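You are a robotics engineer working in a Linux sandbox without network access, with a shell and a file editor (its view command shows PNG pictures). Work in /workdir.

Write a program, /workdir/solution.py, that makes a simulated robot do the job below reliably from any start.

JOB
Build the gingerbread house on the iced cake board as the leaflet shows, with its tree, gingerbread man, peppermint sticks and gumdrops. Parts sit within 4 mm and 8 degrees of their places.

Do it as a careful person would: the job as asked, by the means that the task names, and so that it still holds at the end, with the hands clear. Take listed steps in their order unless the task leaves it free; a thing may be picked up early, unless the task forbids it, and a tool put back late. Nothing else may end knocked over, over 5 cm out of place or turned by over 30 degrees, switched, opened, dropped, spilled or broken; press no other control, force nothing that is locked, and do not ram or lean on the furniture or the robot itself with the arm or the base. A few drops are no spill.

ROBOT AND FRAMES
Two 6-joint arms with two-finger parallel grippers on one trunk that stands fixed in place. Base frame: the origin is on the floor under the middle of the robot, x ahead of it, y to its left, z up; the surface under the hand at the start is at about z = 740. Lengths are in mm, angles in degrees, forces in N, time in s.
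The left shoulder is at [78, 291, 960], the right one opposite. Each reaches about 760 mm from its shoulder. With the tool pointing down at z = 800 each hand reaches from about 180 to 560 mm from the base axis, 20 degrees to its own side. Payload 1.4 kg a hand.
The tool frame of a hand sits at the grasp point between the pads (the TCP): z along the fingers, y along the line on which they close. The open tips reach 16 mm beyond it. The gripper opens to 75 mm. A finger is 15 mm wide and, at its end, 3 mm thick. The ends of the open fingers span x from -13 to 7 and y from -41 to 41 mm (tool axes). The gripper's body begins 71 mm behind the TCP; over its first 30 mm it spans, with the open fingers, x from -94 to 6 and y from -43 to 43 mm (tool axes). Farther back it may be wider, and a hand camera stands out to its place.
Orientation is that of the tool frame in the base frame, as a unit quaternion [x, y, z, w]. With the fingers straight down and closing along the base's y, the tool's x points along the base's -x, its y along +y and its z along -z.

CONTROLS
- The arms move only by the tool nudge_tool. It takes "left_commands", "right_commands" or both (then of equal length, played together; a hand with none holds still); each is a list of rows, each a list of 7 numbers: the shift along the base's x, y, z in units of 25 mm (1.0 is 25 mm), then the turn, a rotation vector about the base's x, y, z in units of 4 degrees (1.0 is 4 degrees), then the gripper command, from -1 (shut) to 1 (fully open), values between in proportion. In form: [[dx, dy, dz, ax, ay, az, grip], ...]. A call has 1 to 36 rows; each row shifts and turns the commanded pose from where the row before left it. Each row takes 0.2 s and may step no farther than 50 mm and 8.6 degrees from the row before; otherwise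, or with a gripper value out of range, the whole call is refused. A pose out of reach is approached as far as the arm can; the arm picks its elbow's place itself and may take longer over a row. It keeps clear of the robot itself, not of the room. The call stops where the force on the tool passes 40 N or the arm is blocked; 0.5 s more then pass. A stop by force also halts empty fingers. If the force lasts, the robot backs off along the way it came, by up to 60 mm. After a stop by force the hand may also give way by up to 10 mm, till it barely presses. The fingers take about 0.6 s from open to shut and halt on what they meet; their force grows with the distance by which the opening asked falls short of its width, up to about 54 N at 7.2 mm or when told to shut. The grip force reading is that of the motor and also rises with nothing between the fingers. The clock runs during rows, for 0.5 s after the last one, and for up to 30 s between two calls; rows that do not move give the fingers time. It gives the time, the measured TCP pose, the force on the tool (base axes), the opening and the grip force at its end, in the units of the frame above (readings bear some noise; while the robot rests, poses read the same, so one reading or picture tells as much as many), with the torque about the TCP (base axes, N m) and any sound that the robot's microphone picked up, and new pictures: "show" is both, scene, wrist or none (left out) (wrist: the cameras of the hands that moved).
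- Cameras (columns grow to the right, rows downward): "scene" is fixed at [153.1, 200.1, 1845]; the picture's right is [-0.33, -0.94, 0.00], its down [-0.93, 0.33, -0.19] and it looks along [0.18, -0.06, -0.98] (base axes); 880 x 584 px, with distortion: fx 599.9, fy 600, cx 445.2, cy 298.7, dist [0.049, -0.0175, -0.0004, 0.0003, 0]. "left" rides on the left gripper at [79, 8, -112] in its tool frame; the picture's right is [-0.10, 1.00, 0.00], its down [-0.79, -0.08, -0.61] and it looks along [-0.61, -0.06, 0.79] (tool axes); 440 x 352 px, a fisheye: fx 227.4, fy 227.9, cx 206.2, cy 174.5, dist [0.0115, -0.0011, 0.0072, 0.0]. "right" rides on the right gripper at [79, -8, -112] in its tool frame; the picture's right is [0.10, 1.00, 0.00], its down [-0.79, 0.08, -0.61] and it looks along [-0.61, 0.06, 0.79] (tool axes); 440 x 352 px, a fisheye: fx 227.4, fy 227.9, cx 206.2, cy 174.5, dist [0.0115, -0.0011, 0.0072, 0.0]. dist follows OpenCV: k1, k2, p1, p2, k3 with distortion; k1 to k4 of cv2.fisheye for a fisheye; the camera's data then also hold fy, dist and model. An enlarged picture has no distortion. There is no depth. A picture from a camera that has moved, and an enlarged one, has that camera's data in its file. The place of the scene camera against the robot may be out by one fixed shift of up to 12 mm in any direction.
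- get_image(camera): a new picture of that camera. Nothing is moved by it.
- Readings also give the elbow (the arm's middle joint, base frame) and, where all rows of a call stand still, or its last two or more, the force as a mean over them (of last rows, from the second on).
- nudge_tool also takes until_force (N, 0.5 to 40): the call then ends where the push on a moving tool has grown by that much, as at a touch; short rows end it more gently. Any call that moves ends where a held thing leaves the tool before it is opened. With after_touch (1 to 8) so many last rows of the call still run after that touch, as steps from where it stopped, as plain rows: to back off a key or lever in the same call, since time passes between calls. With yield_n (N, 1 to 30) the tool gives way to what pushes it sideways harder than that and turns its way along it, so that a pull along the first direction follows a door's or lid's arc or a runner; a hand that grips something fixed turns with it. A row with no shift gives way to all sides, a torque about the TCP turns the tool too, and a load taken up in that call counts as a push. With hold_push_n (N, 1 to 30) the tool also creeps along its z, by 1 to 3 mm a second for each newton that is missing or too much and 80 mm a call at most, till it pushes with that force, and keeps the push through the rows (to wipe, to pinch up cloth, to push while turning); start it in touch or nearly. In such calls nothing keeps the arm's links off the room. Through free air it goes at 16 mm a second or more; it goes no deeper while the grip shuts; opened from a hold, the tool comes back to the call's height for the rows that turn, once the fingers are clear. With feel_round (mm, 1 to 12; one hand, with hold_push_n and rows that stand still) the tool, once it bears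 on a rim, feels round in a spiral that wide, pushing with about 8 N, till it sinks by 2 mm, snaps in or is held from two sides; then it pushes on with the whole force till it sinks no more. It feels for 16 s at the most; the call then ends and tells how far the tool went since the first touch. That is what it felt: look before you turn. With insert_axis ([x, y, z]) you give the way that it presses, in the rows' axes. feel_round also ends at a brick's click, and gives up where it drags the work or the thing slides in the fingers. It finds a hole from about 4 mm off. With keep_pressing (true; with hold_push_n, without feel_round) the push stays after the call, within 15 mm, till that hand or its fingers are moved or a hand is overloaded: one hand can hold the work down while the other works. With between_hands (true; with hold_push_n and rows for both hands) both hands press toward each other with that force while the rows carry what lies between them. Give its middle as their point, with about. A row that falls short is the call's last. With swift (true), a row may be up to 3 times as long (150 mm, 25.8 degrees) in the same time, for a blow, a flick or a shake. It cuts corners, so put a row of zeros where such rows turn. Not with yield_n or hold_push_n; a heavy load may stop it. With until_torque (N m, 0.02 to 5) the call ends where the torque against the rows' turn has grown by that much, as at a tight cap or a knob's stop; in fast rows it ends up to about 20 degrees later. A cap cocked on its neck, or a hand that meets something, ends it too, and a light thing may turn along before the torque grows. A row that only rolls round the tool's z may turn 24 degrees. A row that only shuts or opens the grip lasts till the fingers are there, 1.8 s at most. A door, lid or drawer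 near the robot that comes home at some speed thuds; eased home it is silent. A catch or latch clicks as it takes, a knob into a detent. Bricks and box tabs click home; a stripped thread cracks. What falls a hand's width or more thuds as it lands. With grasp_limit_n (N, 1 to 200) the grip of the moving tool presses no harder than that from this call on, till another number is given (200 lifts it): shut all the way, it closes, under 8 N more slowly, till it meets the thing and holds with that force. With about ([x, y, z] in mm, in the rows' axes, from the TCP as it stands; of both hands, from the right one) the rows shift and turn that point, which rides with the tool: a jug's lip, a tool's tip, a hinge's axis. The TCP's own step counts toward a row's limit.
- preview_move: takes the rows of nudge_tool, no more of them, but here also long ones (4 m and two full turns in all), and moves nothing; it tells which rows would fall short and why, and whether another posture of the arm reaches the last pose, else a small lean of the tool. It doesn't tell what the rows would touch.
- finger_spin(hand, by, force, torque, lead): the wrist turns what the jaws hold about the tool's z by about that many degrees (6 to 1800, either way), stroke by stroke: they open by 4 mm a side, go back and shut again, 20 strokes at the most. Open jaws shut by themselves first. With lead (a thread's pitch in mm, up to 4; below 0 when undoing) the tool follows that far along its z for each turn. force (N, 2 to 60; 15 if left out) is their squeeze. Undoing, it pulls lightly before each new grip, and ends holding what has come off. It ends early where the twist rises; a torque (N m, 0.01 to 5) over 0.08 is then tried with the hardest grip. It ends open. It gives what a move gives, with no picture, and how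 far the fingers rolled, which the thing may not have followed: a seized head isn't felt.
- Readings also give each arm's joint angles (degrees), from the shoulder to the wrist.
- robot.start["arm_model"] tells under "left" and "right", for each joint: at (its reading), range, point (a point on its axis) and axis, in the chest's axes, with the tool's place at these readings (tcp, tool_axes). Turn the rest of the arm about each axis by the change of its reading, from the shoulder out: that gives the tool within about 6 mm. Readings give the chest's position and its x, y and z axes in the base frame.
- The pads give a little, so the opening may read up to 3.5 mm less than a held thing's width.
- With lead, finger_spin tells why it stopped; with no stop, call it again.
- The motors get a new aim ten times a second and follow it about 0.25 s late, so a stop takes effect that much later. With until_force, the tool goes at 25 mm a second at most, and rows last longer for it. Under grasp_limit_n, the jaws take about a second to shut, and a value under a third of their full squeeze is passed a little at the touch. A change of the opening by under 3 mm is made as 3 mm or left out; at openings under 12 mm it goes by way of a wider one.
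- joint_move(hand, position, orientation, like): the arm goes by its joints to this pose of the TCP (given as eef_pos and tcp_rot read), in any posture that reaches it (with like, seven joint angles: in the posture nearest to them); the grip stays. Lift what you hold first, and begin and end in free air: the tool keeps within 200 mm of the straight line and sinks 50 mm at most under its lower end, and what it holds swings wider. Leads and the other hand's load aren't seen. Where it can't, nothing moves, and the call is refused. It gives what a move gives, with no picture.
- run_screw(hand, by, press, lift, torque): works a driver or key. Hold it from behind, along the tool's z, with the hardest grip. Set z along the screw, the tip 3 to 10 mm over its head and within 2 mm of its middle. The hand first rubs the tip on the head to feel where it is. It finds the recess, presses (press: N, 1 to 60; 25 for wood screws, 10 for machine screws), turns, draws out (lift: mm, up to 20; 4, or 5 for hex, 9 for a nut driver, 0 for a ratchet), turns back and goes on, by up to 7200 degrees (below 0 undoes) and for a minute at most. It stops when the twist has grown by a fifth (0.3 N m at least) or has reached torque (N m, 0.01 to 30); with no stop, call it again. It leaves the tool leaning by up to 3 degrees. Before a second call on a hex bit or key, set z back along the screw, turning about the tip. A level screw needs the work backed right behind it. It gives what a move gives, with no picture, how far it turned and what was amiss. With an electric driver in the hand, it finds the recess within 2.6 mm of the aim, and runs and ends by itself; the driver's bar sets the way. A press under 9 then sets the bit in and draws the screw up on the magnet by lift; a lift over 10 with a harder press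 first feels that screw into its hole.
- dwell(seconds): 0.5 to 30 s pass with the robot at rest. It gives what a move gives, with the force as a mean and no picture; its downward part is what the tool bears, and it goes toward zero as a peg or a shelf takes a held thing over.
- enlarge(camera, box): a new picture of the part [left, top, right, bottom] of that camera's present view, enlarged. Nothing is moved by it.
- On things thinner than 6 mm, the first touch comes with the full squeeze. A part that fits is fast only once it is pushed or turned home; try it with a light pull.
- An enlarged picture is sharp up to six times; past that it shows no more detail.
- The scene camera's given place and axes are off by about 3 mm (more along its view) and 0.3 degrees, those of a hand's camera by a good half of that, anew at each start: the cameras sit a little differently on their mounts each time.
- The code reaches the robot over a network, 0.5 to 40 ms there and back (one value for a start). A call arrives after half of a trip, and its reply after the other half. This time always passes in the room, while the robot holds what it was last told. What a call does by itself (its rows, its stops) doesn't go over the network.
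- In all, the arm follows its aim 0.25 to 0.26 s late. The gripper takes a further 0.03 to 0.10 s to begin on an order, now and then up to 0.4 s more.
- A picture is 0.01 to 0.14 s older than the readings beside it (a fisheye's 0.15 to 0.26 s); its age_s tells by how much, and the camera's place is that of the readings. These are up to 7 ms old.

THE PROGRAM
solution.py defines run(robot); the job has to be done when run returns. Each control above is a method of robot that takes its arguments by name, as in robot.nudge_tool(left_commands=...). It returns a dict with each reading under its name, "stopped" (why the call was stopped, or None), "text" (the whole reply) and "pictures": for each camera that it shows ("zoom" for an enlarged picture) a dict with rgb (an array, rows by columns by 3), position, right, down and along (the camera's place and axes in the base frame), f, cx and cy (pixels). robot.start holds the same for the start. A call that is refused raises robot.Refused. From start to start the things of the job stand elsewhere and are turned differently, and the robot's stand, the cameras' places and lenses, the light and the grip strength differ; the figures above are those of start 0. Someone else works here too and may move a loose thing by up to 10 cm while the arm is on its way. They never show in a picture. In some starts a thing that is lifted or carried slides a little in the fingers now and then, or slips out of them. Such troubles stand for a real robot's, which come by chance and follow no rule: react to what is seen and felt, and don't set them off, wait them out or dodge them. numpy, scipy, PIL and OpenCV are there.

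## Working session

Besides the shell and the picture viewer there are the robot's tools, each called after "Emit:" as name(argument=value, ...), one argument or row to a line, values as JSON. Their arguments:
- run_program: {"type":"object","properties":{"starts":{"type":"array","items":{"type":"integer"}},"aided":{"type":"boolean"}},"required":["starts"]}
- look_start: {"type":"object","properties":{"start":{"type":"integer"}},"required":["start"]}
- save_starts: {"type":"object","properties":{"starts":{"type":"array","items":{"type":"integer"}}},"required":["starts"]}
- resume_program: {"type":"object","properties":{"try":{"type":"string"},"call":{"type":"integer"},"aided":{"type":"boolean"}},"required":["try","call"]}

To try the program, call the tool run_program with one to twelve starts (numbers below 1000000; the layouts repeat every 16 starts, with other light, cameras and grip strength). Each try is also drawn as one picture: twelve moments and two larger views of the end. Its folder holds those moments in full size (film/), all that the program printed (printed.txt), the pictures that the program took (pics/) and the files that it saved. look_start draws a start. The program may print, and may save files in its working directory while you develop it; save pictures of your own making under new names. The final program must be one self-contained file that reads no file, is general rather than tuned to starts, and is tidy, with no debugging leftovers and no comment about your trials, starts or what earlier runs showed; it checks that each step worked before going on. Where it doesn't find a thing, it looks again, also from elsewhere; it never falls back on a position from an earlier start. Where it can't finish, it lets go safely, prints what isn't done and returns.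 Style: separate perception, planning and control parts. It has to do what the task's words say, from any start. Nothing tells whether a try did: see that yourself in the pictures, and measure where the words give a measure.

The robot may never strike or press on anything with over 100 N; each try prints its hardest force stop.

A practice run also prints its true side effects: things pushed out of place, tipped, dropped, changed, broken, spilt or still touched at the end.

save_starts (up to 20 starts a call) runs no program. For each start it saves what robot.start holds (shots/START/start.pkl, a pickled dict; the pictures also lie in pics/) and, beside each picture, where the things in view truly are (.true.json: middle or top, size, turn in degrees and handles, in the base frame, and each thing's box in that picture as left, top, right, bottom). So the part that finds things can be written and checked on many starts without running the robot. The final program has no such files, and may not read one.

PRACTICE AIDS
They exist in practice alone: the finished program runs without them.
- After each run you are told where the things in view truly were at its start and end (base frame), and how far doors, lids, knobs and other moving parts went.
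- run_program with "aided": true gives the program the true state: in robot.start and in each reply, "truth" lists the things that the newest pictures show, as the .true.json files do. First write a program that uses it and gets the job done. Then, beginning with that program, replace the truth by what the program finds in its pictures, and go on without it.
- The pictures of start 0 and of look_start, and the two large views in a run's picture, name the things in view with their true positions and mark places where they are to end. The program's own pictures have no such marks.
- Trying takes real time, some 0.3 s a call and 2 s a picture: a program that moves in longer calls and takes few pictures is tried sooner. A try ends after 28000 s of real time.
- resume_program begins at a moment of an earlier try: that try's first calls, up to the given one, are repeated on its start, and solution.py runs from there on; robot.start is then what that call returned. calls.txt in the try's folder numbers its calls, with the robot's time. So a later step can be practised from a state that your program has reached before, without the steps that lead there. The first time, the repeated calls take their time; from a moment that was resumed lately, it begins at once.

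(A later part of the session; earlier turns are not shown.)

View /tmp/v.png

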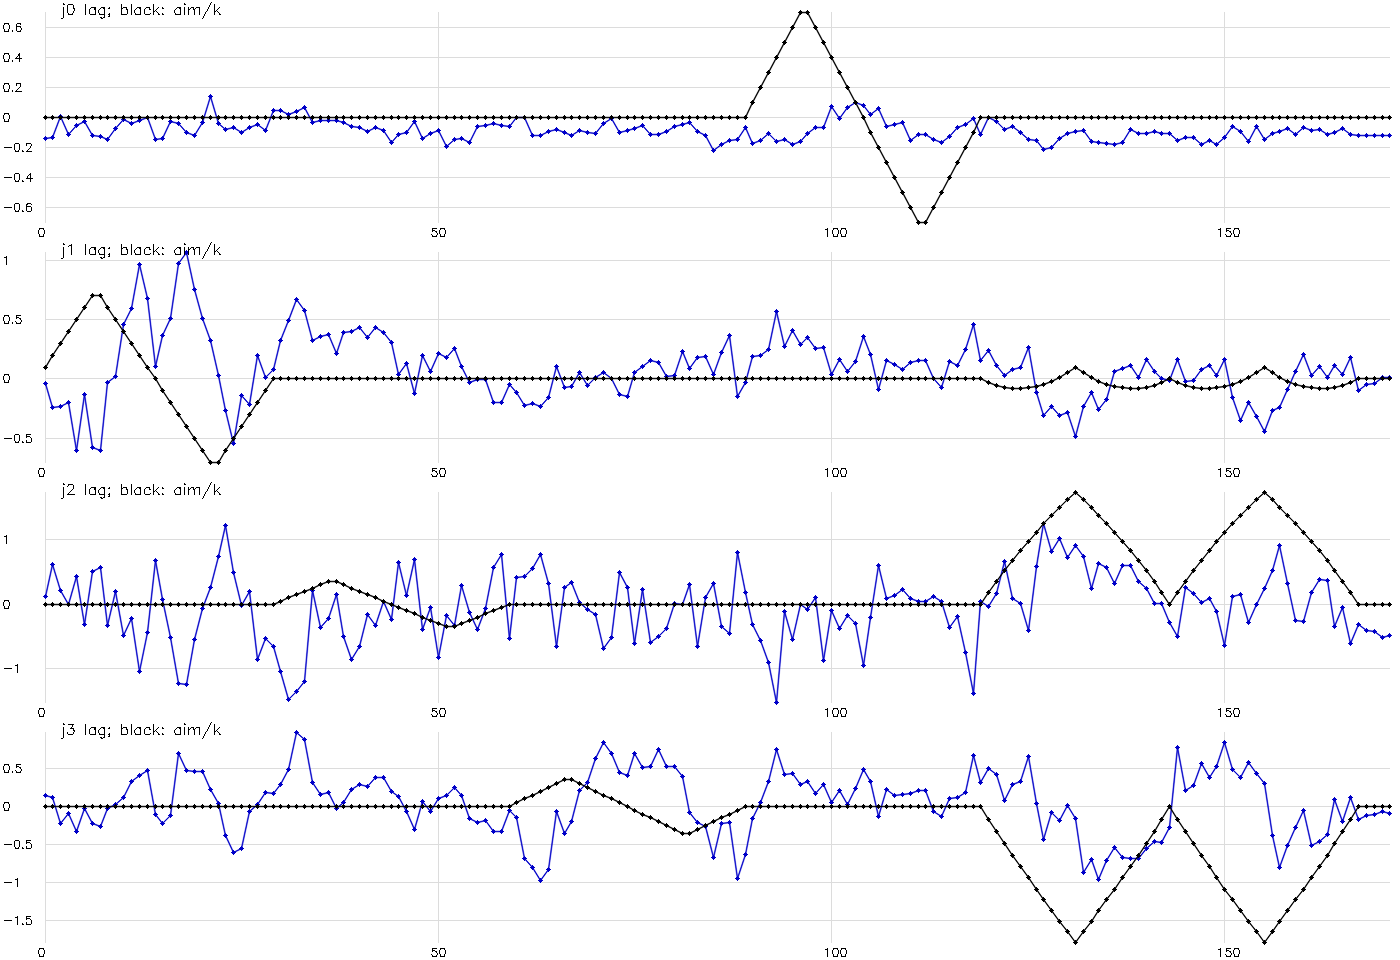

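```bash
cd /workdir/dev; cat src/a_geometry.py src/b_kit.py src/c_hand.py src/f_kinematics.py
```

```text
from contextlib import contextmanager
from copy import copy
from functools import lru_cache
from itertools import product

import cv2
import numpy as np
from scipy.optimize import least_squares
from scipy.spatial import ConvexHull, cKDTree
from scipy.spatial.transform import Rotation

# ======================================================================================
# Geometry: poses (4 x 4, mm) and meshes
# ======================================================================================

X, Y, Z = np.eye(3)


def unit(v):
    v = np.asarray(v, float)
    return v / np.maximum(np.linalg.norm(v, axis=-1, keepdims=True), 1e-12)


def rot_exp(w):
    return cv2.Rodrigues(np.asarray(w, float))[0]


def rot_log(R):
    return Rotation.from_matrix(R[:3, :3]).as_rotvec()


def pose(R=np.eye(3), p=(0, 0, 0)):
    T = np.eye(4)
    T[:3, :3], T[:3, 3] = R, p
    return T


def shift(x=0.0, y=0.0, z=0.0):
    return pose(p=(x, y, z))


def turn(axis, degrees):
    return pose(rot_exp(axis * np.radians(degrees)))


def inverse(T):
    return pose(T[:3, :3].T, -T[:3, :3].T @ T[:3, 3])


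def apply(T, points):
    return np.asarray(points, float) @ T[:3, :3].T + T[:3, 3]


def twist_pose(v):
    return pose(rot_exp(v[3:]), v[:3])


def pose_twist(T):
    return np.r_[T[:3, 3], rot_log(T)]


def blend(A, B, share):
    return A @ twist_pose(share * pose_twist(inverse(A) @ B))


def gap_between(A, B):
    """Distance (mm) and angle (degrees) between two poses."""
    return np.linalg.norm(A[:3, 3] - B[:3, 3]), np.degrees(np.linalg.norm(rot_log(inverse(A) @ B)))


def yaw_of(T):
    return np.degrees(np.arctan2(T[1, 0], T[0, 0]))


def triangulate(outline):
    """Ear clipping of a counter-clockwise outline; gives triples of indices."""
    def left_of(a, b, c):
        return (b[0] - a[0]) * (c[1] - a[1]) - (b[1] - a[1]) * (c[0] - a[0])

    rest, triples = list(range(len(outline))), []
    while len(rest) > 3:
        for k in range(len(rest)):
            ear = rest[k - 2], rest[k - 1], rest[k]
            a, b, c = (outline[i] for i in ear)
            inside = (min(left_of(a, b, outline[i]), left_of(b, c, outline[i]), left_of(c, a, outline[i])) > -1e-9
                      for i in rest if i not in ear)
            if left_of(a, b, c) > 1e-9 and not any(inside):
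                break
        triples.append(ear)
        rest.remove(ear[1])
    return triples + [tuple(rest)]


class Mesh:
    """Closed surfaces as outward triangles with a material each, and their convex edges."""

    def __init__(self, triangles, material, edges=None):
        self.triangles = np.asarray(triangles, float)
        self.material = np.broadcast_to(material, len(self.triangles))
        a, b, c = self.triangles.transpose(1, 0, 2)
        self.normals = unit(np.cross(b - a, c - a))
        self.ends, self.sides, self.edge_material = edges or self._convex_edges()

    def _convex_edges(self):
        normals = self.normals
        keys = [[tuple(p) for p in triangle] for triangle in np.round(self.triangles, 3) + 0.0]
        owner = {(k[j - 1], k[j]): i for i, k in enumerate(keys) for j in range(3)}
        found = [((a, b), (normals[i], normals[owner[b, a]]), self.material[i]) for (a, b), i in owner.items()
                 if a < b and (b, a) in owner and np.cross(normals[i], normals[owner[b, a]]) @ unit(np.subtract(b, a)) > 0.01]
        return tuple(np.array(column) for column in zip(*found))

    def moved(self, T):
        return Mesh(apply(T, self.triangles), self.material,
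                    (apply(T, self.ends), self.sides @ T[:3, :3].T, self.edge_material))

    def __add__(self, other):
        def both(name):
            return np.concatenate([getattr(self, name), getattr(other, name)])
        return Mesh(both("triangles"), both("material"), (both("ends"), both("sides"), both("edge_material")))


@lru_cache(maxsize=None)
def surface(mesh, spacing):
    """Points about so far apart on a mesh's faces, with the normal and the material at each."""
    points, faces = [], []
    for i, (a, b, c) in enumerate(mesh.triangles):
        n = int(max(np.linalg.norm(e) for e in (b - a, c - b, a - c)) / (0.7 * spacing)) + 1
        u, v = np.nonzero(np.add.outer(np.arange(n + 1), np.arange(n + 1)) <= n)
        points.append(a + np.outer(u, b - a) / n + np.outer(v, c - a) / n)
        faces.append(np.full(len(u), i))
    points, faces = np.concatenate(points), np.concatenate(faces)
    _, kept = np.unique(np.c_[np.round(points / spacing), np.round(mesh.normals[faces])], axis=0, return_index=True)
    return points[kept], mesh.normals[faces[kept]], mesh.material[faces[kept]]


def joined(meshes):
    return sum(meshes[1:], meshes[0])


def prism(outline, low, high, material):
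    """An outline in x and y, drawn out along z."""
    outline = np.asarray(outline, float)
    if cv2.contourArea(outline.astype(np.float32), oriented=True) < 0:
        outline = outline[::-1]
    under, over = (np.c_[outline, np.full(len(outline), z)] for z in (low, high))
    triangles = []
    for a, b, c in triangulate(outline):
        triangles += [over[[a, b, c]], under[[c, b, a]]]
    for i in range(len(outline)):
        triangles += [[under[i - 1], under[i], over[i]], [under[i - 1], over[i], over[i - 1]]]
    return Mesh(triangles, material)


def plate(outline, thickness, material):
    """An outline in x and z, drawn out evenly along y."""
    return prism(outline, -thickness / 2, thickness / 2, material).moved(turn(X, 90))


def block(low, high, material):
    corners = [(low[0], low[1]), (high[0], low[1]), (high[0], high[1]), (low[0], high[1])]
    return prism(corners, low[2], high[2], material)


def loft(levels, material):
    """A solid through rectangles (z, x0, x1, y0, y1), from the lowest up."""
    rings = [np.array([(x0, y0, z), (x1, y0, z), (x1, y1, z), (x0, y1, z)], float) for z, x0, x1, y0, y1 in levels]
    quads = [rings[0][::-1], rings[-1]] + [np.array([a[i - 1], a[i], b[i], b[i - 1]])
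                                           for a, b in zip(rings, rings[1:]) for i in range(4)]
    return Mesh([quad[half] for quad in quads for half in ([0, 1, 2], [0, 2, 3])], material)


def lathe(profile, material, sides=16):
    """A closed counter-clockwise profile of (radius, z), turned about z."""
    angles = np.arange(sides) * 2 * np.pi / sides
    rings = [np.c_[r * np.cos(angles), r * np.sin(angles), np.full(sides, z)] for r, z in profile]
    triangles = np.array([t for k in range(len(rings)) for i in range(sides) for t in (
        [rings[k - 1][i - 1], rings[k - 1][i], rings[k][i]], [rings[k - 1][i - 1], rings[k][i], rings[k][i - 1]])])
    area = np.linalg.norm(np.cross(triangles[:, 1] - triangles[:, 0], triangles[:, 2] - triangles[:, 0]), axis=1)
    return Mesh(triangles[area > 1e-6], material)


def mirrored(half):
    """A whole outline from its half with x >= 0."""
    return list(half) + [(-x, z) for x, z in half[::-1] if x > 1e-6]


def arc(x, z, radius, first, last, count):
    return [(x + radius * np.cos(a), z + radius * np.sin(a)) for a in np.radians(np.linspace(first, last, count))]
from a_geometry import *

# ======================================================================================
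# The kit: colours, shapes, and the places that the leaflet gives the parts
# ======================================================================================

TABLE, ICING, BLUE, BROWN, TEAL, RED, GREEN, YELLOW, ORANGE, WOOD, CANDY, SNOW, HAND, PIPING, UNSURE = range(15)
# Colours as ln(red / green) and ln(green / blue), less those of the table; only the hand and piping count by brightness.
CHROMA = np.array([(0, 0, 0), (-0.03, -0.08, 0), (-0.24, -0.27, 0), (0.40, 0.29, 0), (-0.38, -0.22, 0),
                   (0.93, -0.06, 0), (-0.66, 0.5, 0), (0.13, 0.88, 0), (0.66, 0.76, 0), (0.12, 0.12, 0),
                   (0.25, -0.13, 0), (-0.03, -0.08, 0), (-0.07, -0.16, -1.1), (0.1, 0, 0.7), (0, 0, 0)])
TRACKED = ~np.isin(np.arange(len(CHROMA)), (TABLE, UNSURE))
DARK_LEVEL = 5.0
LEAST_STEP, LEAST_COARSE_STEP = 0.15, 0.07
EDGE_NOISE, FINEST_DETAIL, BLUR = 2.0, 0.3, 1.2
FISHEYE_RADIUS = 235

TABLE_Z = 740.0
BOARD_THICKNESS = 10.0
COOKIE = 6.0

# Places on the board, from the middle of its top; the house's front faces -y.
HOUSE = np.array([-28.65, 22.35])
WALL_SPACING, GABLE_SPACING = 86.7, 96.4
DOOR_PLACE, MAN_PLACE, TREE_PLACE = (-49.85, -49.15), (-101.15, -74.35), (90.15, 42.55)
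SOCKETS = (-56.85, -89.45), (1.55, -89.45)
RINGS = {RED: (47.95, -74.35), GREEN: (81.15, -74.35), YELLOW: (114.35, -74.35)}
BEAD_HEIGHT = 8.5
GABLE_PEAK, GABLE_EAVES = np.array([0.0, 107.0]), np.array([57.0, 62.8])
RACK_SLOTS, RACK_FLOOR = (-78, -26, 26, 78), 8.0


def bead(x, y, length, yaw):
    section = mirrored([(3.5, 0), (3.5, 3.5), (2.05, 6.75), (0, BEAD_HEIGHT)])
    return plate(section, length, BLUE).moved(shift(x, y) @ turn(Z, yaw + 90))


def board_pieces():
    """The icing on the board, piece by piece, and last the board itself."""
    pair, beads = (-7, 7), []
    for x in HOUSE[0] + np.array([-0.5, 0.5]) * WALL_SPACING:
        beads += [(x + s, HOUSE[1], 80, 90) for s in pair] + [(x, HOUSE[1] + s, 9.9, 0) for s in (-66.5, 66.5)]
    x, y = DOOR_PLACE
    beads += [(x + s, y, 25.8, 90) for s in pair] + [(x, y - 19.1, 9.9, 0)]
    x, y = MAN_PLACE
    beads += [(x, y + s, 28, 0) for s in pair] + [(x + s, y, 9.9, 90) for s in (-21.1, 21.1)]
    x, y = TREE_PLACE
    beads += [(x + a, y + s, 17, 0) for a in (-16.7, 16.7) for s in pair] + [(x + s, y, 9.9, 90) for s in (-31.2, 31.2)]
    socket = lathe([(12, 0), (10.1, 12.2), (7.4, 12.2), (5.5, 10), (5.5, 0)], BLUE)
    pieces = [bead(*b) for b in beads] + [socket.moved(shift(*place)) for place in SOCKETS]
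    pieces += [lathe([(15.6, 0), (15, 3.5), (12.6, 3.5), (11.6, 0)], colour, 20).moved(shift(*place))
               for colour, place in RINGS.items()]
    corners = [p for (sx, sy), a in zip(((1, 1), (-1, 1), (-1, -1), (1, -1)), (0, 90, 180, 270))
               for p in arc(121 * sx, 91 * sy, 14, a, a + 90, 4)]
    return pieces + [prism(corners, -BOARD_THICKNESS, 0, ICING)]


def gable_half():
    down = unit(GABLE_EAVES - GABLE_PEAK)
    up = np.array([-down[1], down[0]])
    tab = [GABLE_PEAK + s * down + h * up for s, h in ((50.1, 0), (50.1, 6), (48.3, 10), (36.8, 10), (35, 6), (35, 0))]
    slot = [(37.8, 0), (39, 4), (39, 33.5), (47.6, 33.5), (47.6, 4), (48.8, 0)]
    return slot + [(57, 0), *map(tuple, [GABLE_EAVES, *tab, GABLE_PEAK])]


def dome(colour):
    return lathe([(0, 0), (10, 0), (9.3, 9.9), (7.5, 15.1), (4.8, 17.4), (0, 19)], colour)


def piping(line):
    """A thin white line on a face that looks along z."""
    ends = np.stack([line[:-1], line[1:]], axis=1)
    return Mesh(np.zeros((0, 3, 3)), PIPING, (ends, np.tile(Z, (len(ends), 2, 1)), np.full(len(ends), PIPING)))


def roof():
    slots = [(x, 48.2 * end + y) for end in (1, -1) for x, y in ((0, 4.3), (9.2, 4.3), (9.2, -4.3), (0, -4.3))]
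    scallops = [piping(np.c_[np.array(arc(0, 0, 1, -78, 78, 7)) * (6.4, 9.1) + (x, y), np.full(7, COOKIE + 0.7)])
                for x, y in product((13.5, 27.5), (-52.6, -34.4, 34.4, 52.6))]
    half = joined([prism([(0, -66), (41, -66), (41, 66), (0, 66), *slots], 0, COOKIE, BROWN), *scallops,
                   block((-39, 61.5, COOKIE), (39, 66.1, COOKIE + 2.5), UNSURE)])
    return half + half.moved(turn(Z, 180)) + dome(ORANGE).moved(shift(z=COOKIE))


def rack(half_width):
    rails = [block((3.6 - half_width, y + s - 3.5, RACK_FLOOR), (half_width - 3.6, y + s + 3.5, 17), TEAL)
             for y in RACK_SLOTS for s in (-7.4, 7.4)]
    return joined([block((-half_width, -95.9, 0), (half_width, 95.9, RACK_FLOOR), TEAL), *rails])


def make_shapes():
    """Every shape stands on its own z = 0; flat cookies lie in their x and z."""
    tree = [(26.6, 0), (26.6, 10.5), (30.7, 10.5), (16.6, 36.7), (23.6, 36.7), (12.6, 60.7), (17.6, 60.7), (9.3, 82)]
    halves = {
        "wall": [(62, 0), (62, 62), (53.5, 62), (52.4, 59.5), (52.4, 30.5), (44, 30.5), (44, 59.5), (42.9, 62)],
        "window gable": gable_half(),
        "doorway gable": arc(0, 35.8, 15.7, 75, 0, 6) + [(15.7, 0)] + gable_half(),
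        "door": [(14.9, 0)] + arc(0, 35.1, 14.9, 0, 90, 5),
        "man": [(0, 16), (1.2, 0), (17.3, 0), (10, 24.4), (10, 27.8)] + arc(17.3, 33.2, 5.4, -90, 90, 5)
        + arc(0, 49.5, 10.1, -50, 90, 6),
        "lower tree half": tree + [(5.5, 82), (4.2, 79.1), (4.2, 40.7)],
        "upper tree half": [(4.2, 42.4), (4.2, 2.9), (5.5, 0)] + tree}
    shapes = {name: plate(mirrored(half), COOKIE, BROWN) for name, half in halves.items()}
    shapes["roof"] = roof()
    shapes["chimney"] = plate(mirrored([(0, 11.8), (15.7, 0), (15.7, 43)]), 26.4, BROWN) \
        + block((-18, -15, 43), (18, 15, 47), SNOW)
    shapes["stick"] = lathe([(0, 0), (5, 0), (5, 62), (0, 62)], CANDY, 12)
    shapes["stick holder"] = block((-40, -20, 0), (40, 20, 16), WOOD)
    shapes.update({"red gumdrop": dome(RED), "green gumdrop": dome(GREEN), "yellow gumdrop": dome(YELLOW),
                   "wide rack": rack(69.8), "narrow rack": rack(35.7), "board": joined(board_pieces())})
    return shapes


SHAPES = make_shapes()
COOKIES = ("wall", "window gable", "doorway gable", "door", "man", "lower tree half", "upper tree half")
ROUND = ("stick", "red gumdrop", "green gumdrop", "yellow gumdrop")


class Step:
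    """One part to set: its equivalent poses on the board, and the heights over them that matter on the way down.

    At the height entry it may first meet something; by each of the stages it has passed a place where it can catch.
    """

    def __init__(self, name, place, entry=BEAD_HEIGHT, stages=(), bases=()):
        self.name, self.entry, self.stages, self.bases = name, entry, stages, bases
        self.places = [place @ turn(Z, yaw) for yaw in range(0, 360, 20 if name in ROUND else 180)]


def leaflet():
    """The steps in their order; those of one group may be done in any order."""
    house, slope = shift(*HOUSE), np.degrees(np.arctan2(*((GABLE_EAVES - GABLE_PEAK) * (1, -1))[::-1]))
    ridge, gables = house @ shift(z=GABLE_PEAK[1]), ("window gable", "doorway gable")
    return [[Step("wall", house @ shift(x=s * WALL_SPACING / 2) @ turn(Z, 90)) for s in (-1, 1)],
            [Step("door", shift(*DOOR_PLACE) @ turn(Z, 90))],
            *([Step(name, house @ shift(y=s * GABLE_SPACING / 2), 62, (55, 34, 23))] for name, s in zip(gables, (1, -1))),
            [Step("roof", ridge @ turn(Z, yaw) @ turn(Y, slope) @ shift(x=42.55), 10, (6,), gables) for yaw in (0, 180)],
            [Step("lower tree half", shift(*TREE_PLACE))],
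            [Step("chimney", ridge @ shift(z=COOKIE / np.cos(np.radians(slope)) - 11.8), 9)],
            [Step("man", shift(*MAN_PLACE))],
            [Step("upper tree half", shift(*TREE_PLACE) @ turn(Z, 90), 82, (75, 46, 34), ("lower tree half",))],
            *([Step(name + " gumdrop", shift(*RINGS[colour]), 3.5)]
              for name, colour in (("yellow", YELLOW), ("green", GREEN), ("red", RED))),
            [Step("stick", shift(*place), 12.2, (6,)) for place in SOCKETS]]
from b_kit import *

# ======================================================================================
# The hand's shape, in the tool frame
# ======================================================================================

# A finger, level by level: z, its least x, its thickness. Its front is flat.
FINGER_LEVELS = [(-62, -92, 24.4), (-53, -92, 23.9), (-35, -39, 16.7), (-23, -31, 11.4), (-11, -23.4, 6.9),
                 (1, -15.5, 4.9), (11.3, -6.3, 3.0), (13.3, -4.3, 2.5)]
FINGER_FRONT, FINGER_REACH, WIDEST = 6.2, 16.0, 75.0
FINGERS = {side: loft([(z, x, FINGER_FRONT, min(0, side * t), max(0, side * t)) for z, x, t in FINGER_LEVELS], HAND)
           for side in (1, -1)}
PALM = block((-97, -43, -96), (6, 43, -62), UNSURE) + block((-73, -29, -200), (-15, 29, -96), UNSURE)


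def ball_row(first, last, radius):
    count = int(np.linalg.norm(np.subtract(last, first)) / (1.1 * radius)) + 2
    return np.c_[np.linspace(first, last, count), np.full(count, radius)]


# Balls (x, y, z, radius) that fill the hand; those of a finger are counted from its pad.
FINGER_BALLS = np.vstack([ball_row((back + r, r, z), (7 - r, r, z), r) for z, back, r in (
    (14, -6, 2), (11, -8.5, 2), (7.5, -11.5, 2.2), (4, -14.5, 2.5), (0, -17.5, 2.8), (-5, -21, 3.2), (-11, -25, 3.8),
    (-18, -30, 5), (-27, -37, 7), (-39, -58, 9.5), (-54, -96, 13))])
PALM_BALLS = np.vstack([*(ball_row((-80, y, -79), (-11, y, -79), 19) for y in (-26, 0, 26)),
                        ball_row((-46, 0, -115), (-44, 0, -175), 34), (-84, 0, -97, 19),
                        ball_row((-15, 0, -125), (66, 0, -125), 13), (83, 0, -122, 24)])


def hand_balls(gap):
    pad = FINGER_BALLS + (0, gap / 2, 0, 0)
    return np.vstack([pad, pad * (1, -1, 1, 1), PALM_BALLS])
from e_search import *

# ======================================================================================
# Kinematics
# ======================================================================================


def rotations(axis, angles):
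    c, s = np.cos(angles), np.sin(angles)
    i, j = (axis + 1) % 3, (axis + 2) % 3
    R = np.zeros(np.shape(angles) + (3, 3))
    R[..., axis, axis], R[..., i, i], R[..., j, j], R[..., j, i], R[..., i, j] = 1, c, c, s, -s
    return R


class Linkage:
    """One arm: a turning base, three pitch joints, a side joint and a roll. Angles in radians."""

    JOINTS = [0, 1, 3, 4, 5, 6]

    def __init__(self, start, hand):
        model = start["arm_model"][hand]
        self.side = 1.0 if hand == "left" else -1.0
        self.limits = np.radians(np.array(model["range"])[self.JOINTS])
        at = np.radians(np.array(model["at"])[self.JOINTS])
        points, axes = (np.array(model[k])[self.JOINTS] for k in ("point", "axis"))
        wrist = points[4] + axes[4] * ((points[5] - points[4]) @ axes[4])
        self.base = np.r_[points[0, :2], points[1, 2]] + np.round(start["chest position"])
        self.neck = np.linalg.norm((points[1] - points[0])[:2])
        self.lengths = np.linalg.norm(np.diff([*points[1:4], wrist], axis=0), axis=1)
        self.crook = at[1] + at[2] - np.arccos((points[3, 2] - points[2, 2]) / self.lengths[1])
        self.wrist_to_tcp = np.array(model["tool_axes"]) @ (np.array(model["tcp"]) - wrist)

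    def frames(self, q):
        """The shoulder, elbow, pitch and wrist points, and the pose of the tool, for one or many postures."""
        q = np.asarray(q, float)
        swing = rotations(2, -self.side * q[..., 0])
        pitches = q[..., 1], q[..., 1] + q[..., 2] - self.crook, q[..., 1:4].sum(axis=-1)
        points = [self.base + swing[..., 0] * self.neck]
        for length, pitch in zip(self.lengths, pitches):
            points.append(points[-1] + length * (swing @ rotations(1, pitch))[..., 2])
        R = swing @ rotations(1, pitches[2]) @ rotations(0, self.side * (np.pi / 2 - q[..., 4])) \
            @ rotations(2, -self.side * q[..., 5])
        T = np.zeros(q.shape[:-1] + (4, 4))
        T[..., :3, :3], T[..., :3, 3], T[..., 3, 3] = R, points[-1] + R @ self.wrist_to_tcp, 1
        return np.stack(points, axis=-2), T

    def tool(self, q):
        return self.frames(q)[1]

    def posture(self, T):
        """Joint angles for one or many tool poses, elbow up; nan where out of reach."""
        R = T[..., :3, :3]
        wrist = T[..., :3, 3] - R @ self.wrist_to_tcp - self.base
        heading = np.arctan2(wrist[..., 1], wrist[..., 0])
        local = rotations(2, -heading) @ R
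        pitch = np.arctan2(local[..., 0, 2], local[..., 2, 2]) % (2 * np.pi)
        lean = -np.arcsin(np.clip(local[..., 1, 2], -1, 1))
        roll = np.arctan2(local[..., 1, 0], local[..., 1, 1])
        upper, fore, last = self.lengths
        out = np.hypot(wrist[..., 0], wrist[..., 1]) - self.neck - last * np.sin(pitch)
        up = wrist[..., 2] - last * np.cos(pitch)
        cosine = (out ** 2 + up ** 2 - upper ** 2 - fore ** 2) / (2 * upper * fore)
        bend = np.arccos(np.where(np.abs(cosine) <= 1, cosine, np.nan))
        shoulder = np.arctan2(out, up) - np.arctan2(fore * np.sin(bend), upper + fore * np.cos(bend))
        elbow = bend + self.crook
        return np.stack([-self.side * heading, shoulder, elbow, pitch - shoulder - elbow,
                         np.pi / 2 - self.side * lean, -self.side * roll], axis=-1)

    def slopes(self, q):
        """The tool's pose, and its motion (in its own axes) with each joint."""
        T = self.tool(q + np.vstack([np.zeros(6), 1e-5 * np.eye(6)]))
        D = inverse(T[0]) @ T[1:]
        return T[0], np.c_[D[:, :3, 3], D[:, 2, 1], D[:, 0, 2], D[:, 1, 0]].T / 1e-5

    def nearest(self, T, q):
        """The posture near q that brings the tool to T, or as close to it as the arm reaches."""
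        exact = self.posture(T)
        if np.all(np.isfinite(exact)) and exact[2] - self.crook > 0.15:
            return exact
        scale = np.array([1, 1, 1, 200, 200, 200])
        for _ in range(6):
            now, J = self.slopes(q)
            J, miss = J * scale[:, None], pose_twist(inverse(now) @ T) * scale
            q = q + np.linalg.solve(J.T @ J + 400 * np.eye(6), J.T @ miss)
        return q
```

```bash
cd /workdir/dev; cat src/g_arm.py src/h_scene.py; cat /tmp/x.py; cat /tmp/a.py
```

```text
from f_kinematics import *

# ======================================================================================
# Control: one arm with its hand and camera
# ======================================================================================

ROW_MM, ROW_DEGREES, MOST_ROWS = 25.0, 4.0, 36
TRAVEL_PACE, CAREFUL_PACE, FINE_PACE = 34.0, 12.0, 4.0
# Friction and play leave a joint short of its aim by the same amount only if it always comes from the same side.
USUAL_SIDES = np.array([1, 1, 1, -1, 1, 1])
LEAST_BEND = np.radians(9)
RUN_UP = np.radians([0.9, 0.6, 1.2, 1.2, 1.8, 5.0])
MOST_LAG = np.radians([1.5, 1.5, 2.0, 2.5, 2.5, 3.0])


class Trouble(Exception):
    """A step did not go as planned."""


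class Interrupted(Trouble):
    """The robot ended a move before its last row."""


def pose_in(reading, hand):
    return pose(Rotation.from_quat(reading[hand + "_tcp_rot"]).as_matrix(), reading[hand + "_eef_pos"])


def camera_pose(picture):
    axes = np.array([picture["right"], picture["down"], picture["along"]]).T
    return pose(Rotation.from_matrix(axes).as_matrix(), picture["position"])


class Arm:
    """Keeps three postures apart: the one aimed at, the one read (aim + lag) and the true one (read + bias)."""

    def __init__(self, robot, hand):
        self.robot, self.hand, self.linkage = robot, hand, Linkage(robot.start, hand)
        picture = robot.start["pictures"][hand]
        self.aim = pose_in(robot.start, hand)
        self.tool = Body(hand + " hand", self.aim, PALM)
        self.camera = Body(hand + " camera", inverse(self.aim) @ camera_pose(picture), parent=self.tool)
        self.fingers = [Body("finger", np.eye(4), FINGERS[side], self.tool) for side in (1, -1)]
        self.links = [Body("link", np.eye(4), block((-36, -36, -30), (36, 36, length + 20), UNSURE))
                      for length in self.linkage.lengths[:2]]
        self.parts = [self.tool, *self.fingers, *self.links]
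        self.lens = View(picture, self.camera)
        self.offsets, self.bias, self.lag = np.zeros((3, 6))
        self.opening, self.held = WIDEST, None
        self._note(robot.start)

    def _note(self, reading):
        joints = np.radians(np.array(reading[self.hand + "_joint angles"])[Linkage.JOINTS])
        self.read = self.linkage.nearest(pose_in(reading, self.hand), joints)
        self.gap, self.squeeze = reading[self.hand + "_finger_gap"], reading[self.hand + "_finger_force"]
        for side, finger in zip((1, -1), self.fingers):
            finger.local = shift(y=side * self.gap / 2)
        self.set_bias(self.bias)

    def set_bias(self, bias):
        self.bias = bias
        joints, self.tool.local = self.linkage.frames(self.posture)
        for link, first, last in zip(self.links, joints, joints[1:]):
            along = unit(last - first)
            across = unit(np.cross(Z, along))
            link.local = pose(np.c_[across, np.cross(along, across), along], first)

    def adopt_tool_pose(self):
        """Takes the tool's pose, as pictures have corrected it, for the true one."""
        self.set_bias(self.linkage.nearest(self.tool.local, self.posture) - self.read)

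    @property
    def posture(self):
        return self.read + self.bias

    @property
    def aimed(self):
        return self.linkage.nearest(self.aim, self.read)

    @property
    def limits(self):
        limits = self.linkage.limits + self.offsets[:, None]
        limits[2, 0] = self.linkage.crook + LEAST_BEND + max(self.offsets[2], 0)
        return limits

    def _timed(self, postures, pace):
        """Tool poses, one for each row, along the postures: about pace mm apart, closer at both ends."""
        fine = np.vstack([np.linspace(a, b, 16, endpoint=False) for a, b in zip(postures, postures[1:])] + [postures[-1:]])
        T = self.linkage.tool(fine)
        turns = Rotation.from_matrix(T[1:, :3, :3] @ T[:-1, :3, :3].transpose(0, 2, 1)).magnitude()
        steps = np.maximum(np.linalg.norm(np.diff(T[:, :3, 3], axis=0), axis=1), 270 * turns)
        way = np.r_[0, np.cumsum(steps + 1e-9)]
        count = int(np.ceil(way[-1] / pace + min(way[-1] / pace, 2.0)))
        speed = np.minimum(np.minimum(np.arange(count) + 1, count - np.arange(count)), 3)
        marks = np.cumsum(speed) / speed.sum() * way[-1]
        return list(self.linkage.tool(np.stack([np.interp(marks, way, joint) for joint in fine.T], axis=1)))

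    def _send(self, poses, **options):
        for first in range(0, len(poses), MOST_ROWS):
            line = [self.aim, *poses[first:first + MOST_ROWS]]
            rows = [[*((b[:3, 3] - a[:3, 3]) / ROW_MM).tolist(),
                     *(np.degrees(rot_log(b @ inverse(a))) / ROW_DEGREES).tolist(), 2 * self.opening / WIDEST - 1]
                    for a, b in zip(line, line[1:])]
            reply = self.robot.nudge_tool(**{self.hand + "_commands": rows}, **options)
            self._note(reply)
            self.aim = line[-1]
            if reply["stopped"] or "out of reach" in reply["text"]:
                log("INTERRUPTED", self.hand, reply["stopped"], [l for l in reply["text"].split("\n") if "reach" in l])
                self.aim = self.linkage.tool(self.read - self.lag)
                raise Interrupted(reply["stopped"] or "out of reach")

    def follow(self, *legs, **options):
        """Each leg is (true postures, pace); the arm pauses at the end of each."""
        poses, last = [], self.aimed
        low, high = self.linkage.limits.T + np.radians([[0.4], [-0.4]])
        low[2] = self.linkage.crook + 0.75 * LEAST_BEND
        for postures, pace in legs:
            aims = np.vstack([last, np.clip(np.array(postures) - self.bias - self.lag, low, high)])
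            poses += self._timed(aims, pace)
            poses, last = poses + poses[-1:], aims[-1]
        self._send(poses, **options)

    def line(self, first, last):
        """True postures along the straight line between two tool poses."""
        postures = [self.linkage.nearest(first, self.posture)]
        for share in np.linspace(0, 1, int(gap_between(first, last)[0] / 10) + 2)[1:]:
            postures.append(self.linkage.nearest(blend(first, last, share), postures[-1]))
        return postures

    def run_up(self, posture, heading=-Z):
        """The posture from which to come to rest at this one, ready to move on along the heading."""
        rates = posture - self.linkage.nearest(shift(*(-8 * heading)) @ self.linkage.tool(posture), posture)
        return posture - rates - RUN_UP * np.where(np.abs(rates) > np.radians(0.12), np.sign(rates), USUAL_SIDES)

    def settle(self, posture, heading=-Z, route=()):
        """Comes to rest at a true posture in free air, by way of the route and a run-up."""
        legs = [([*route, self.run_up(posture, heading)], TRAVEL_PACE), ([posture], 2 * FINE_PACE)]
        self.follow(*legs)
        self.lag = self.read - self.aimed
        if np.any(np.abs(self.lag) > MOST_LAG):
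            log("RESYNC", self.hand, np.degrees(self.lag))
            self.aim, self.lag = self.linkage.tool(self.read), np.zeros(6)

    def close_in(self, T, heading, tries):
        """Comes to rest at a true tool pose; from the third try on, half of the last miss is put down to chance."""
        self.settle(self.linkage.nearest(blend(T, self.tool.world, 0.5 if tries > 1 else 0), self.posture), heading)

    def grip(self, opening, rows=3, **options):
        self.opening = float(opening)
        self._send([self.aim] * rows, **options)

    def picture(self, box=None):
        if box is None:
            return View(self.robot.get_image(camera=self.hand)["pictures"][self.hand], self.camera)
        return View(self.robot.enlarge(camera=self.hand, box=[int(v) for v in box])["pictures"]["zoom"], self.camera)

    def close_up(self, points, margin=14, least=84):
        """An enlarged picture of the part of the view that holds these points of the world."""
        pixels = self.lens.pixels(apply(inverse(self.camera.world), points))
        pixels = pixels[np.isfinite(pixels[:, 0])]
        if not len(pixels):
            return self.picture()
        low, high = (np.clip(p, (50, 0), (370, 205)) for p in (pixels.min(axis=0) - margin, pixels.max(axis=0) + margin))
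        half = np.clip((high - low) / 2, least / 2, 115)
        middle = np.clip((low + high) / 2, half, self.lens.size - half)
        return self.picture([*(middle - half), *(middle + half)])
from g_arm import *

# ======================================================================================
# Perception: the arms' joint offsets, and where the things of the job stand
# ======================================================================================

BOARD_TOP = TABLE_Z + BOARD_THICKNESS
MOUNT_LOW, MOUNT_HIGH = np.array([-80, -440, 794]), np.array([163, 440, 861])
PACKED = {"wide rack": zip(("wall", "wall", "doorway gable", "window gable"), (shift(0, y, RACK_FLOOR) for y in RACK_SLOTS)),
          "narrow rack": zip(("door", "man", "lower tree half", "upper tree half"), (shift(0, y, RACK_FLOOR) for y in RACK_SLOTS)),
          "stick holder": [("stick", shift(x, 0, 4)) for x in (-20, 20)]}
PACKED = {name: list(parts) for name, parts in PACKED.items()}
# What stands on the table, with the turn (degrees) after which it looks the same, and the step to seek it by.
STANDING = {"board": (360, 4), "wide rack": (360, 6), "narrow rack": (360, 6), "roof": (180, 6), "chimney": (180, 15),
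            "stick holder": (180, 10), "red gumdrop": (1, 1), "green gumdrop": (1, 1), "yellow gumdrop": (1, 1)}
STANDING_DOUBTS = {"wide rack": (0, 180), "narrow rack": (0, 180), "chimney": (0, 90)}
SURE_SHARE, LEAST_SHARE = 0.75, 0.5


def standing(mm, degrees):
    return mm, mm, 0.01, 0.002, 0.002, degrees


class Calibration:
    """Fits each arm's joint offsets, and the board's place, to where the hand cameras saw the board."""

    MIDDLE, NOISE = shift(-20, 0, 110), np.r_[0.7, 0.7, 0.7, np.radians([0.25, 0.25, 0.25])]

    def __init__(self, arms, board):
        self.arms, self.board, self.sightings = arms, board, []

    def add(self, arm):
        self.sightings.append((self.arms.index(arm), arm.read, inverse(self.board.world) @ arm.camera.world))

    def _misses(self, v):
        board = shift(v[12], v[13], BOARD_TOP) @ turn(Z, v[14])
        found = [v[:12] / 4]
        for i, read, seen in self.sightings:
            arm = self.arms[i]
            reckoned = arm.linkage.tool(read + np.radians(v[6 * i:6 * i + 6])) @ self.MIDDLE
            found.append(pose_twist(inverse(reckoned) @ board @ seen @ inverse(arm.camera.local) @ self.MIDDLE) / self.NOISE)
        return np.concatenate(found)

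    def solve(self):
        """Gives the typical miss, in units of the expected noise."""
        first = np.r_[np.degrees([a.offsets for a in self.arms]).ravel(), self.board.local[:2, 3], yaw_of(self.board.local)]
        result = least_squares(self._misses, first, loss="soft_l1", ftol=1e-4)
        self.board.local = shift(*result.x[12:14], BOARD_TOP) @ turn(Z, result.x[14])
        for arm, offsets in zip(self.arms, np.radians(result.x[:12]).reshape(2, 6)):
            arm.offsets = offsets
            arm.set_bias(offsets)
        return float(np.sqrt(np.mean(result.fun[12:] ** 2)))


class Scene:
    """The things of the job, as Bodies named for their shapes; what stands on a thing has it as its parent."""

    def __init__(self, arms):
        self.arms, self.things, self.tints, self.places = arms, [], {}, {}
        self.board = self.add("board")
        self.mount = Body("mount", np.eye(4), block(MOUNT_LOW, MOUNT_HIGH, HAND))
        self.unseen = [Body("unseen", np.eye(4), block((170, -600, TABLE_Z), (700, 620, 860), UNSURE))]
        self.table, self.seen_from = [(0, 0, -1)], None
        self.far_edge = np.array([[0.0], [560.0], [20.0]])

    def add(self, name):
        thing = Body(name, np.eye(4), SHAPES[name])
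        self.things += [thing, *(Body(part, T, SHAPES[part], thing) for part, T in PACKED.get(name, ()))]
        return thing

    def family(self, thing):
        return [b for b in self.things if thing in b.chain()]

    def named(self, name):
        return [b for b in self.things if b.name == name]

    def other(self, arm):
        return self.arms[1 - self.arms.index(arm)]

    def snapshot(self, arm, view, known=()):
        return Snapshot(view, self.tints.get(arm, 0), [*known, self.mount, *(b for a in self.arms for b in a.parts)])

    def near(self, point, reach=300):
        """The bodies that may hide something at a point, or show behind it."""
        close = [b for b in self.things if np.linalg.norm(b.world[:2, 3] - point[:2]) < reach]
        return [*close, self.mount, *(b for arm in self.arms for b in arm.parts)]

    def on_table(self, point):
        return np.all([a * point[0] + b * point[1] + c < 0 for a, b, c in self.table], axis=0)

    def seek(self, thing, snapshots, area=WORK_AREA, spread=(2, 0.5), count=10):
        """Puts a thing where the snapshots show it best; gives the share of its outline that shows there."""
        family, (period, step) = self.family(thing), STANDING[thing.name]
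        mesh = joined([b.mesh.moved(inverse(thing.world) @ b.world) for b in family])
        field = ColourField(snapshots, area, np.linalg.norm(np.abs(mesh.triangles).max(axis=(0, 1))[:2]) + 20)
        height, trials = BOARD_TOP if thing is self.board else TABLE_Z, []

        def allowed(x, y):
            """The leaflet's pictures, beyond the board and the racks, are not to be taken for small things."""
            corner = self.board.world[:2, 3] - (0, 100)
            return self.on_table((x, y)) & ((x < corner[0]) | (y < corner[1]) | thing.name.endswith(("board", "rack")))

        for score, T in field.candidates(mesh, height, np.arange(0, period, step), count, allowed):
            for yaw in STANDING_DOUBTS.get(thing.name, (0,)):
                thing.local = T @ turn(Z, yaw)
                share, seen_from = self._verify(family, apply(thing.world, colour_marks(mesh)[0][0][1]), snapshots, spread)
                trials.append((share * score ** 0.25, share, thing.local, seen_from))
            if max(trial[1] for trial in trials) > SURE_SHARE:
                break
        log("seek", thing.name, [(round(t[1], 2), *np.round(t[2][:2, 3]).astype(int).tolist(), round(yaw_of(t[2]))) for t in trials])
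        _, share, thing.local, self.seen_from = max(trials, key=lambda trial: trial[0])
        return share

    def _verify(self, family, points, snapshots, spread):
        """Fits a thing to the snapshots that show it largest; gives its support and the pose of their first camera."""
        def worth(s):
            size = s.view.f[0] / np.linalg.norm((s.view.camera.world - family[0].world)[:3, 3])
            return s.sample(points[None])[1].mean() ** 2 * np.sqrt(size)

        views = [s.view.fixed() for s in sorted(snapshots, key=worth, reverse=True)[:3] if worth(s) > 0.1]
        if not views:
            return 0.0, snapshots[0].view.camera.world
        free = {family[0]: standing(10, 10), **{v.camera: np.repeat(spread, 3) for v in views}}
        others = [b for b in self.near(family[0].position) if b in self.things or b is self.mount]
        fit = Fit(views, family, others, free, (16, 12, 9, 7, 5, 3))
        return float(np.mean([fit.support([b])[1] for b in family])), views[0].camera.world

    def place_mount(self, views):
        """The plate that carries the arms overhangs the table; where its edge shows, its place is measured."""
        self.mount.mesh = block((MOUNT_HIGH[0] - 300, -380, MOUNT_LOW[2]), (MOUNT_HIGH[0], 380, MOUNT_HIGH[2]), HAND)
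        fit = Fit(views, [self.mount], [], {self.mount: (5, 0.01, 0.01, 0.002, 0.002, 0.3)}, (20, 14, 9, 6))
        self.mount.mesh = block(MOUNT_LOW, MOUNT_HIGH, HAND)
        log("mount", fit.support([self.mount]), self.mount.local[0, 3], yaw_of(self.mount.local))

    def loose(self, name):
        return [b for b in self.named(name) if b.parent is not self.board]

    @contextmanager
    def supposing(self, thing, parent, local):
        before = thing.parent, thing.local
        thing.parent, thing.local = parent, local
        try:
            yield
        finally:
            thing.parent, thing.local = before

    def backdrop(self, y, z):
        """How far ahead the room is free: the leaflet leans away behind the things, and other gear stands upright."""
        y_marks, edge, lean = self.far_edge
        return np.interp(y, y_marks, edge) + np.clip(0.5 * (z - TABLE_Z), 0, np.interp(y, y_marks, lean))

    def note_far_edge(self):
        points = np.vstack([apply(b.world, surface(b.mesh, 4.0)[0]) for b in self.things])
        y = np.arange(-700, 701, 20.0)
        beside = np.maximum(np.abs(points[:, 1] - y[:, None]) - 100, 0)
        edge = np.maximum(np.max(points[:, 0] - 0.5 * beside, axis=1) + 30, 495)
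        self.far_edge = y, edge, np.clip(y - self.board.world[1, 3] + 40, 30, 110)
def run(robot):
    import pickle
    scene = Scene([Arm(robot, hand) for hand in ("left", "right")]); resumed(scene)
    arm = scene.arms[0]; out = []
    def rows(qs, tag):
        arm._send(list(arm.linkage.tool(np.array(qs)))); out.append((tag, np.degrees(qs[-1]), np.degrees(arm.read)))
    scene.arms[1].settle(PARKED); T = arm.linkage.tool(np.radians([46.7, 50.5, 48.9, 60.4, 106.9, 34.3]))
    q = arm.linkage.posture(T); arm.settle(q)
    for j in (1, 2, 3, 0):
        for k in [*range(1, 8), *range(7, -8, -1), *range(-7, 1)]:
            rows([q + np.radians(0.3 * k) * np.eye(6)[j]], f'j{j}')
    for rep in range(2):
        for k in [*range(1, 13), *range(11, -1, -1)]:
            rows([arm.linkage.posture(shift(z=-4 * k) @ T)] * (1 + 4 * rep), f'z{rep}')
    for k in range(4):
        rows([q] * 10, 'rest')
    pickle.dump(out, open('out.pkl', 'wb'))
from tools import *
o=pickle.load(open('/workdir/runs/021_start32/out.pkl','rb'))
A=np.array([x[1] for x in o]); R=np.array([x[2] for x in o])
plot([(f'j{j} lag; black: aim/k',[R[:,j]-A[:,j],np.clip((A[:,j]-A[-1,j])/(3 if j<2 else 6),-2,2)]) for j in range(4)])
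```

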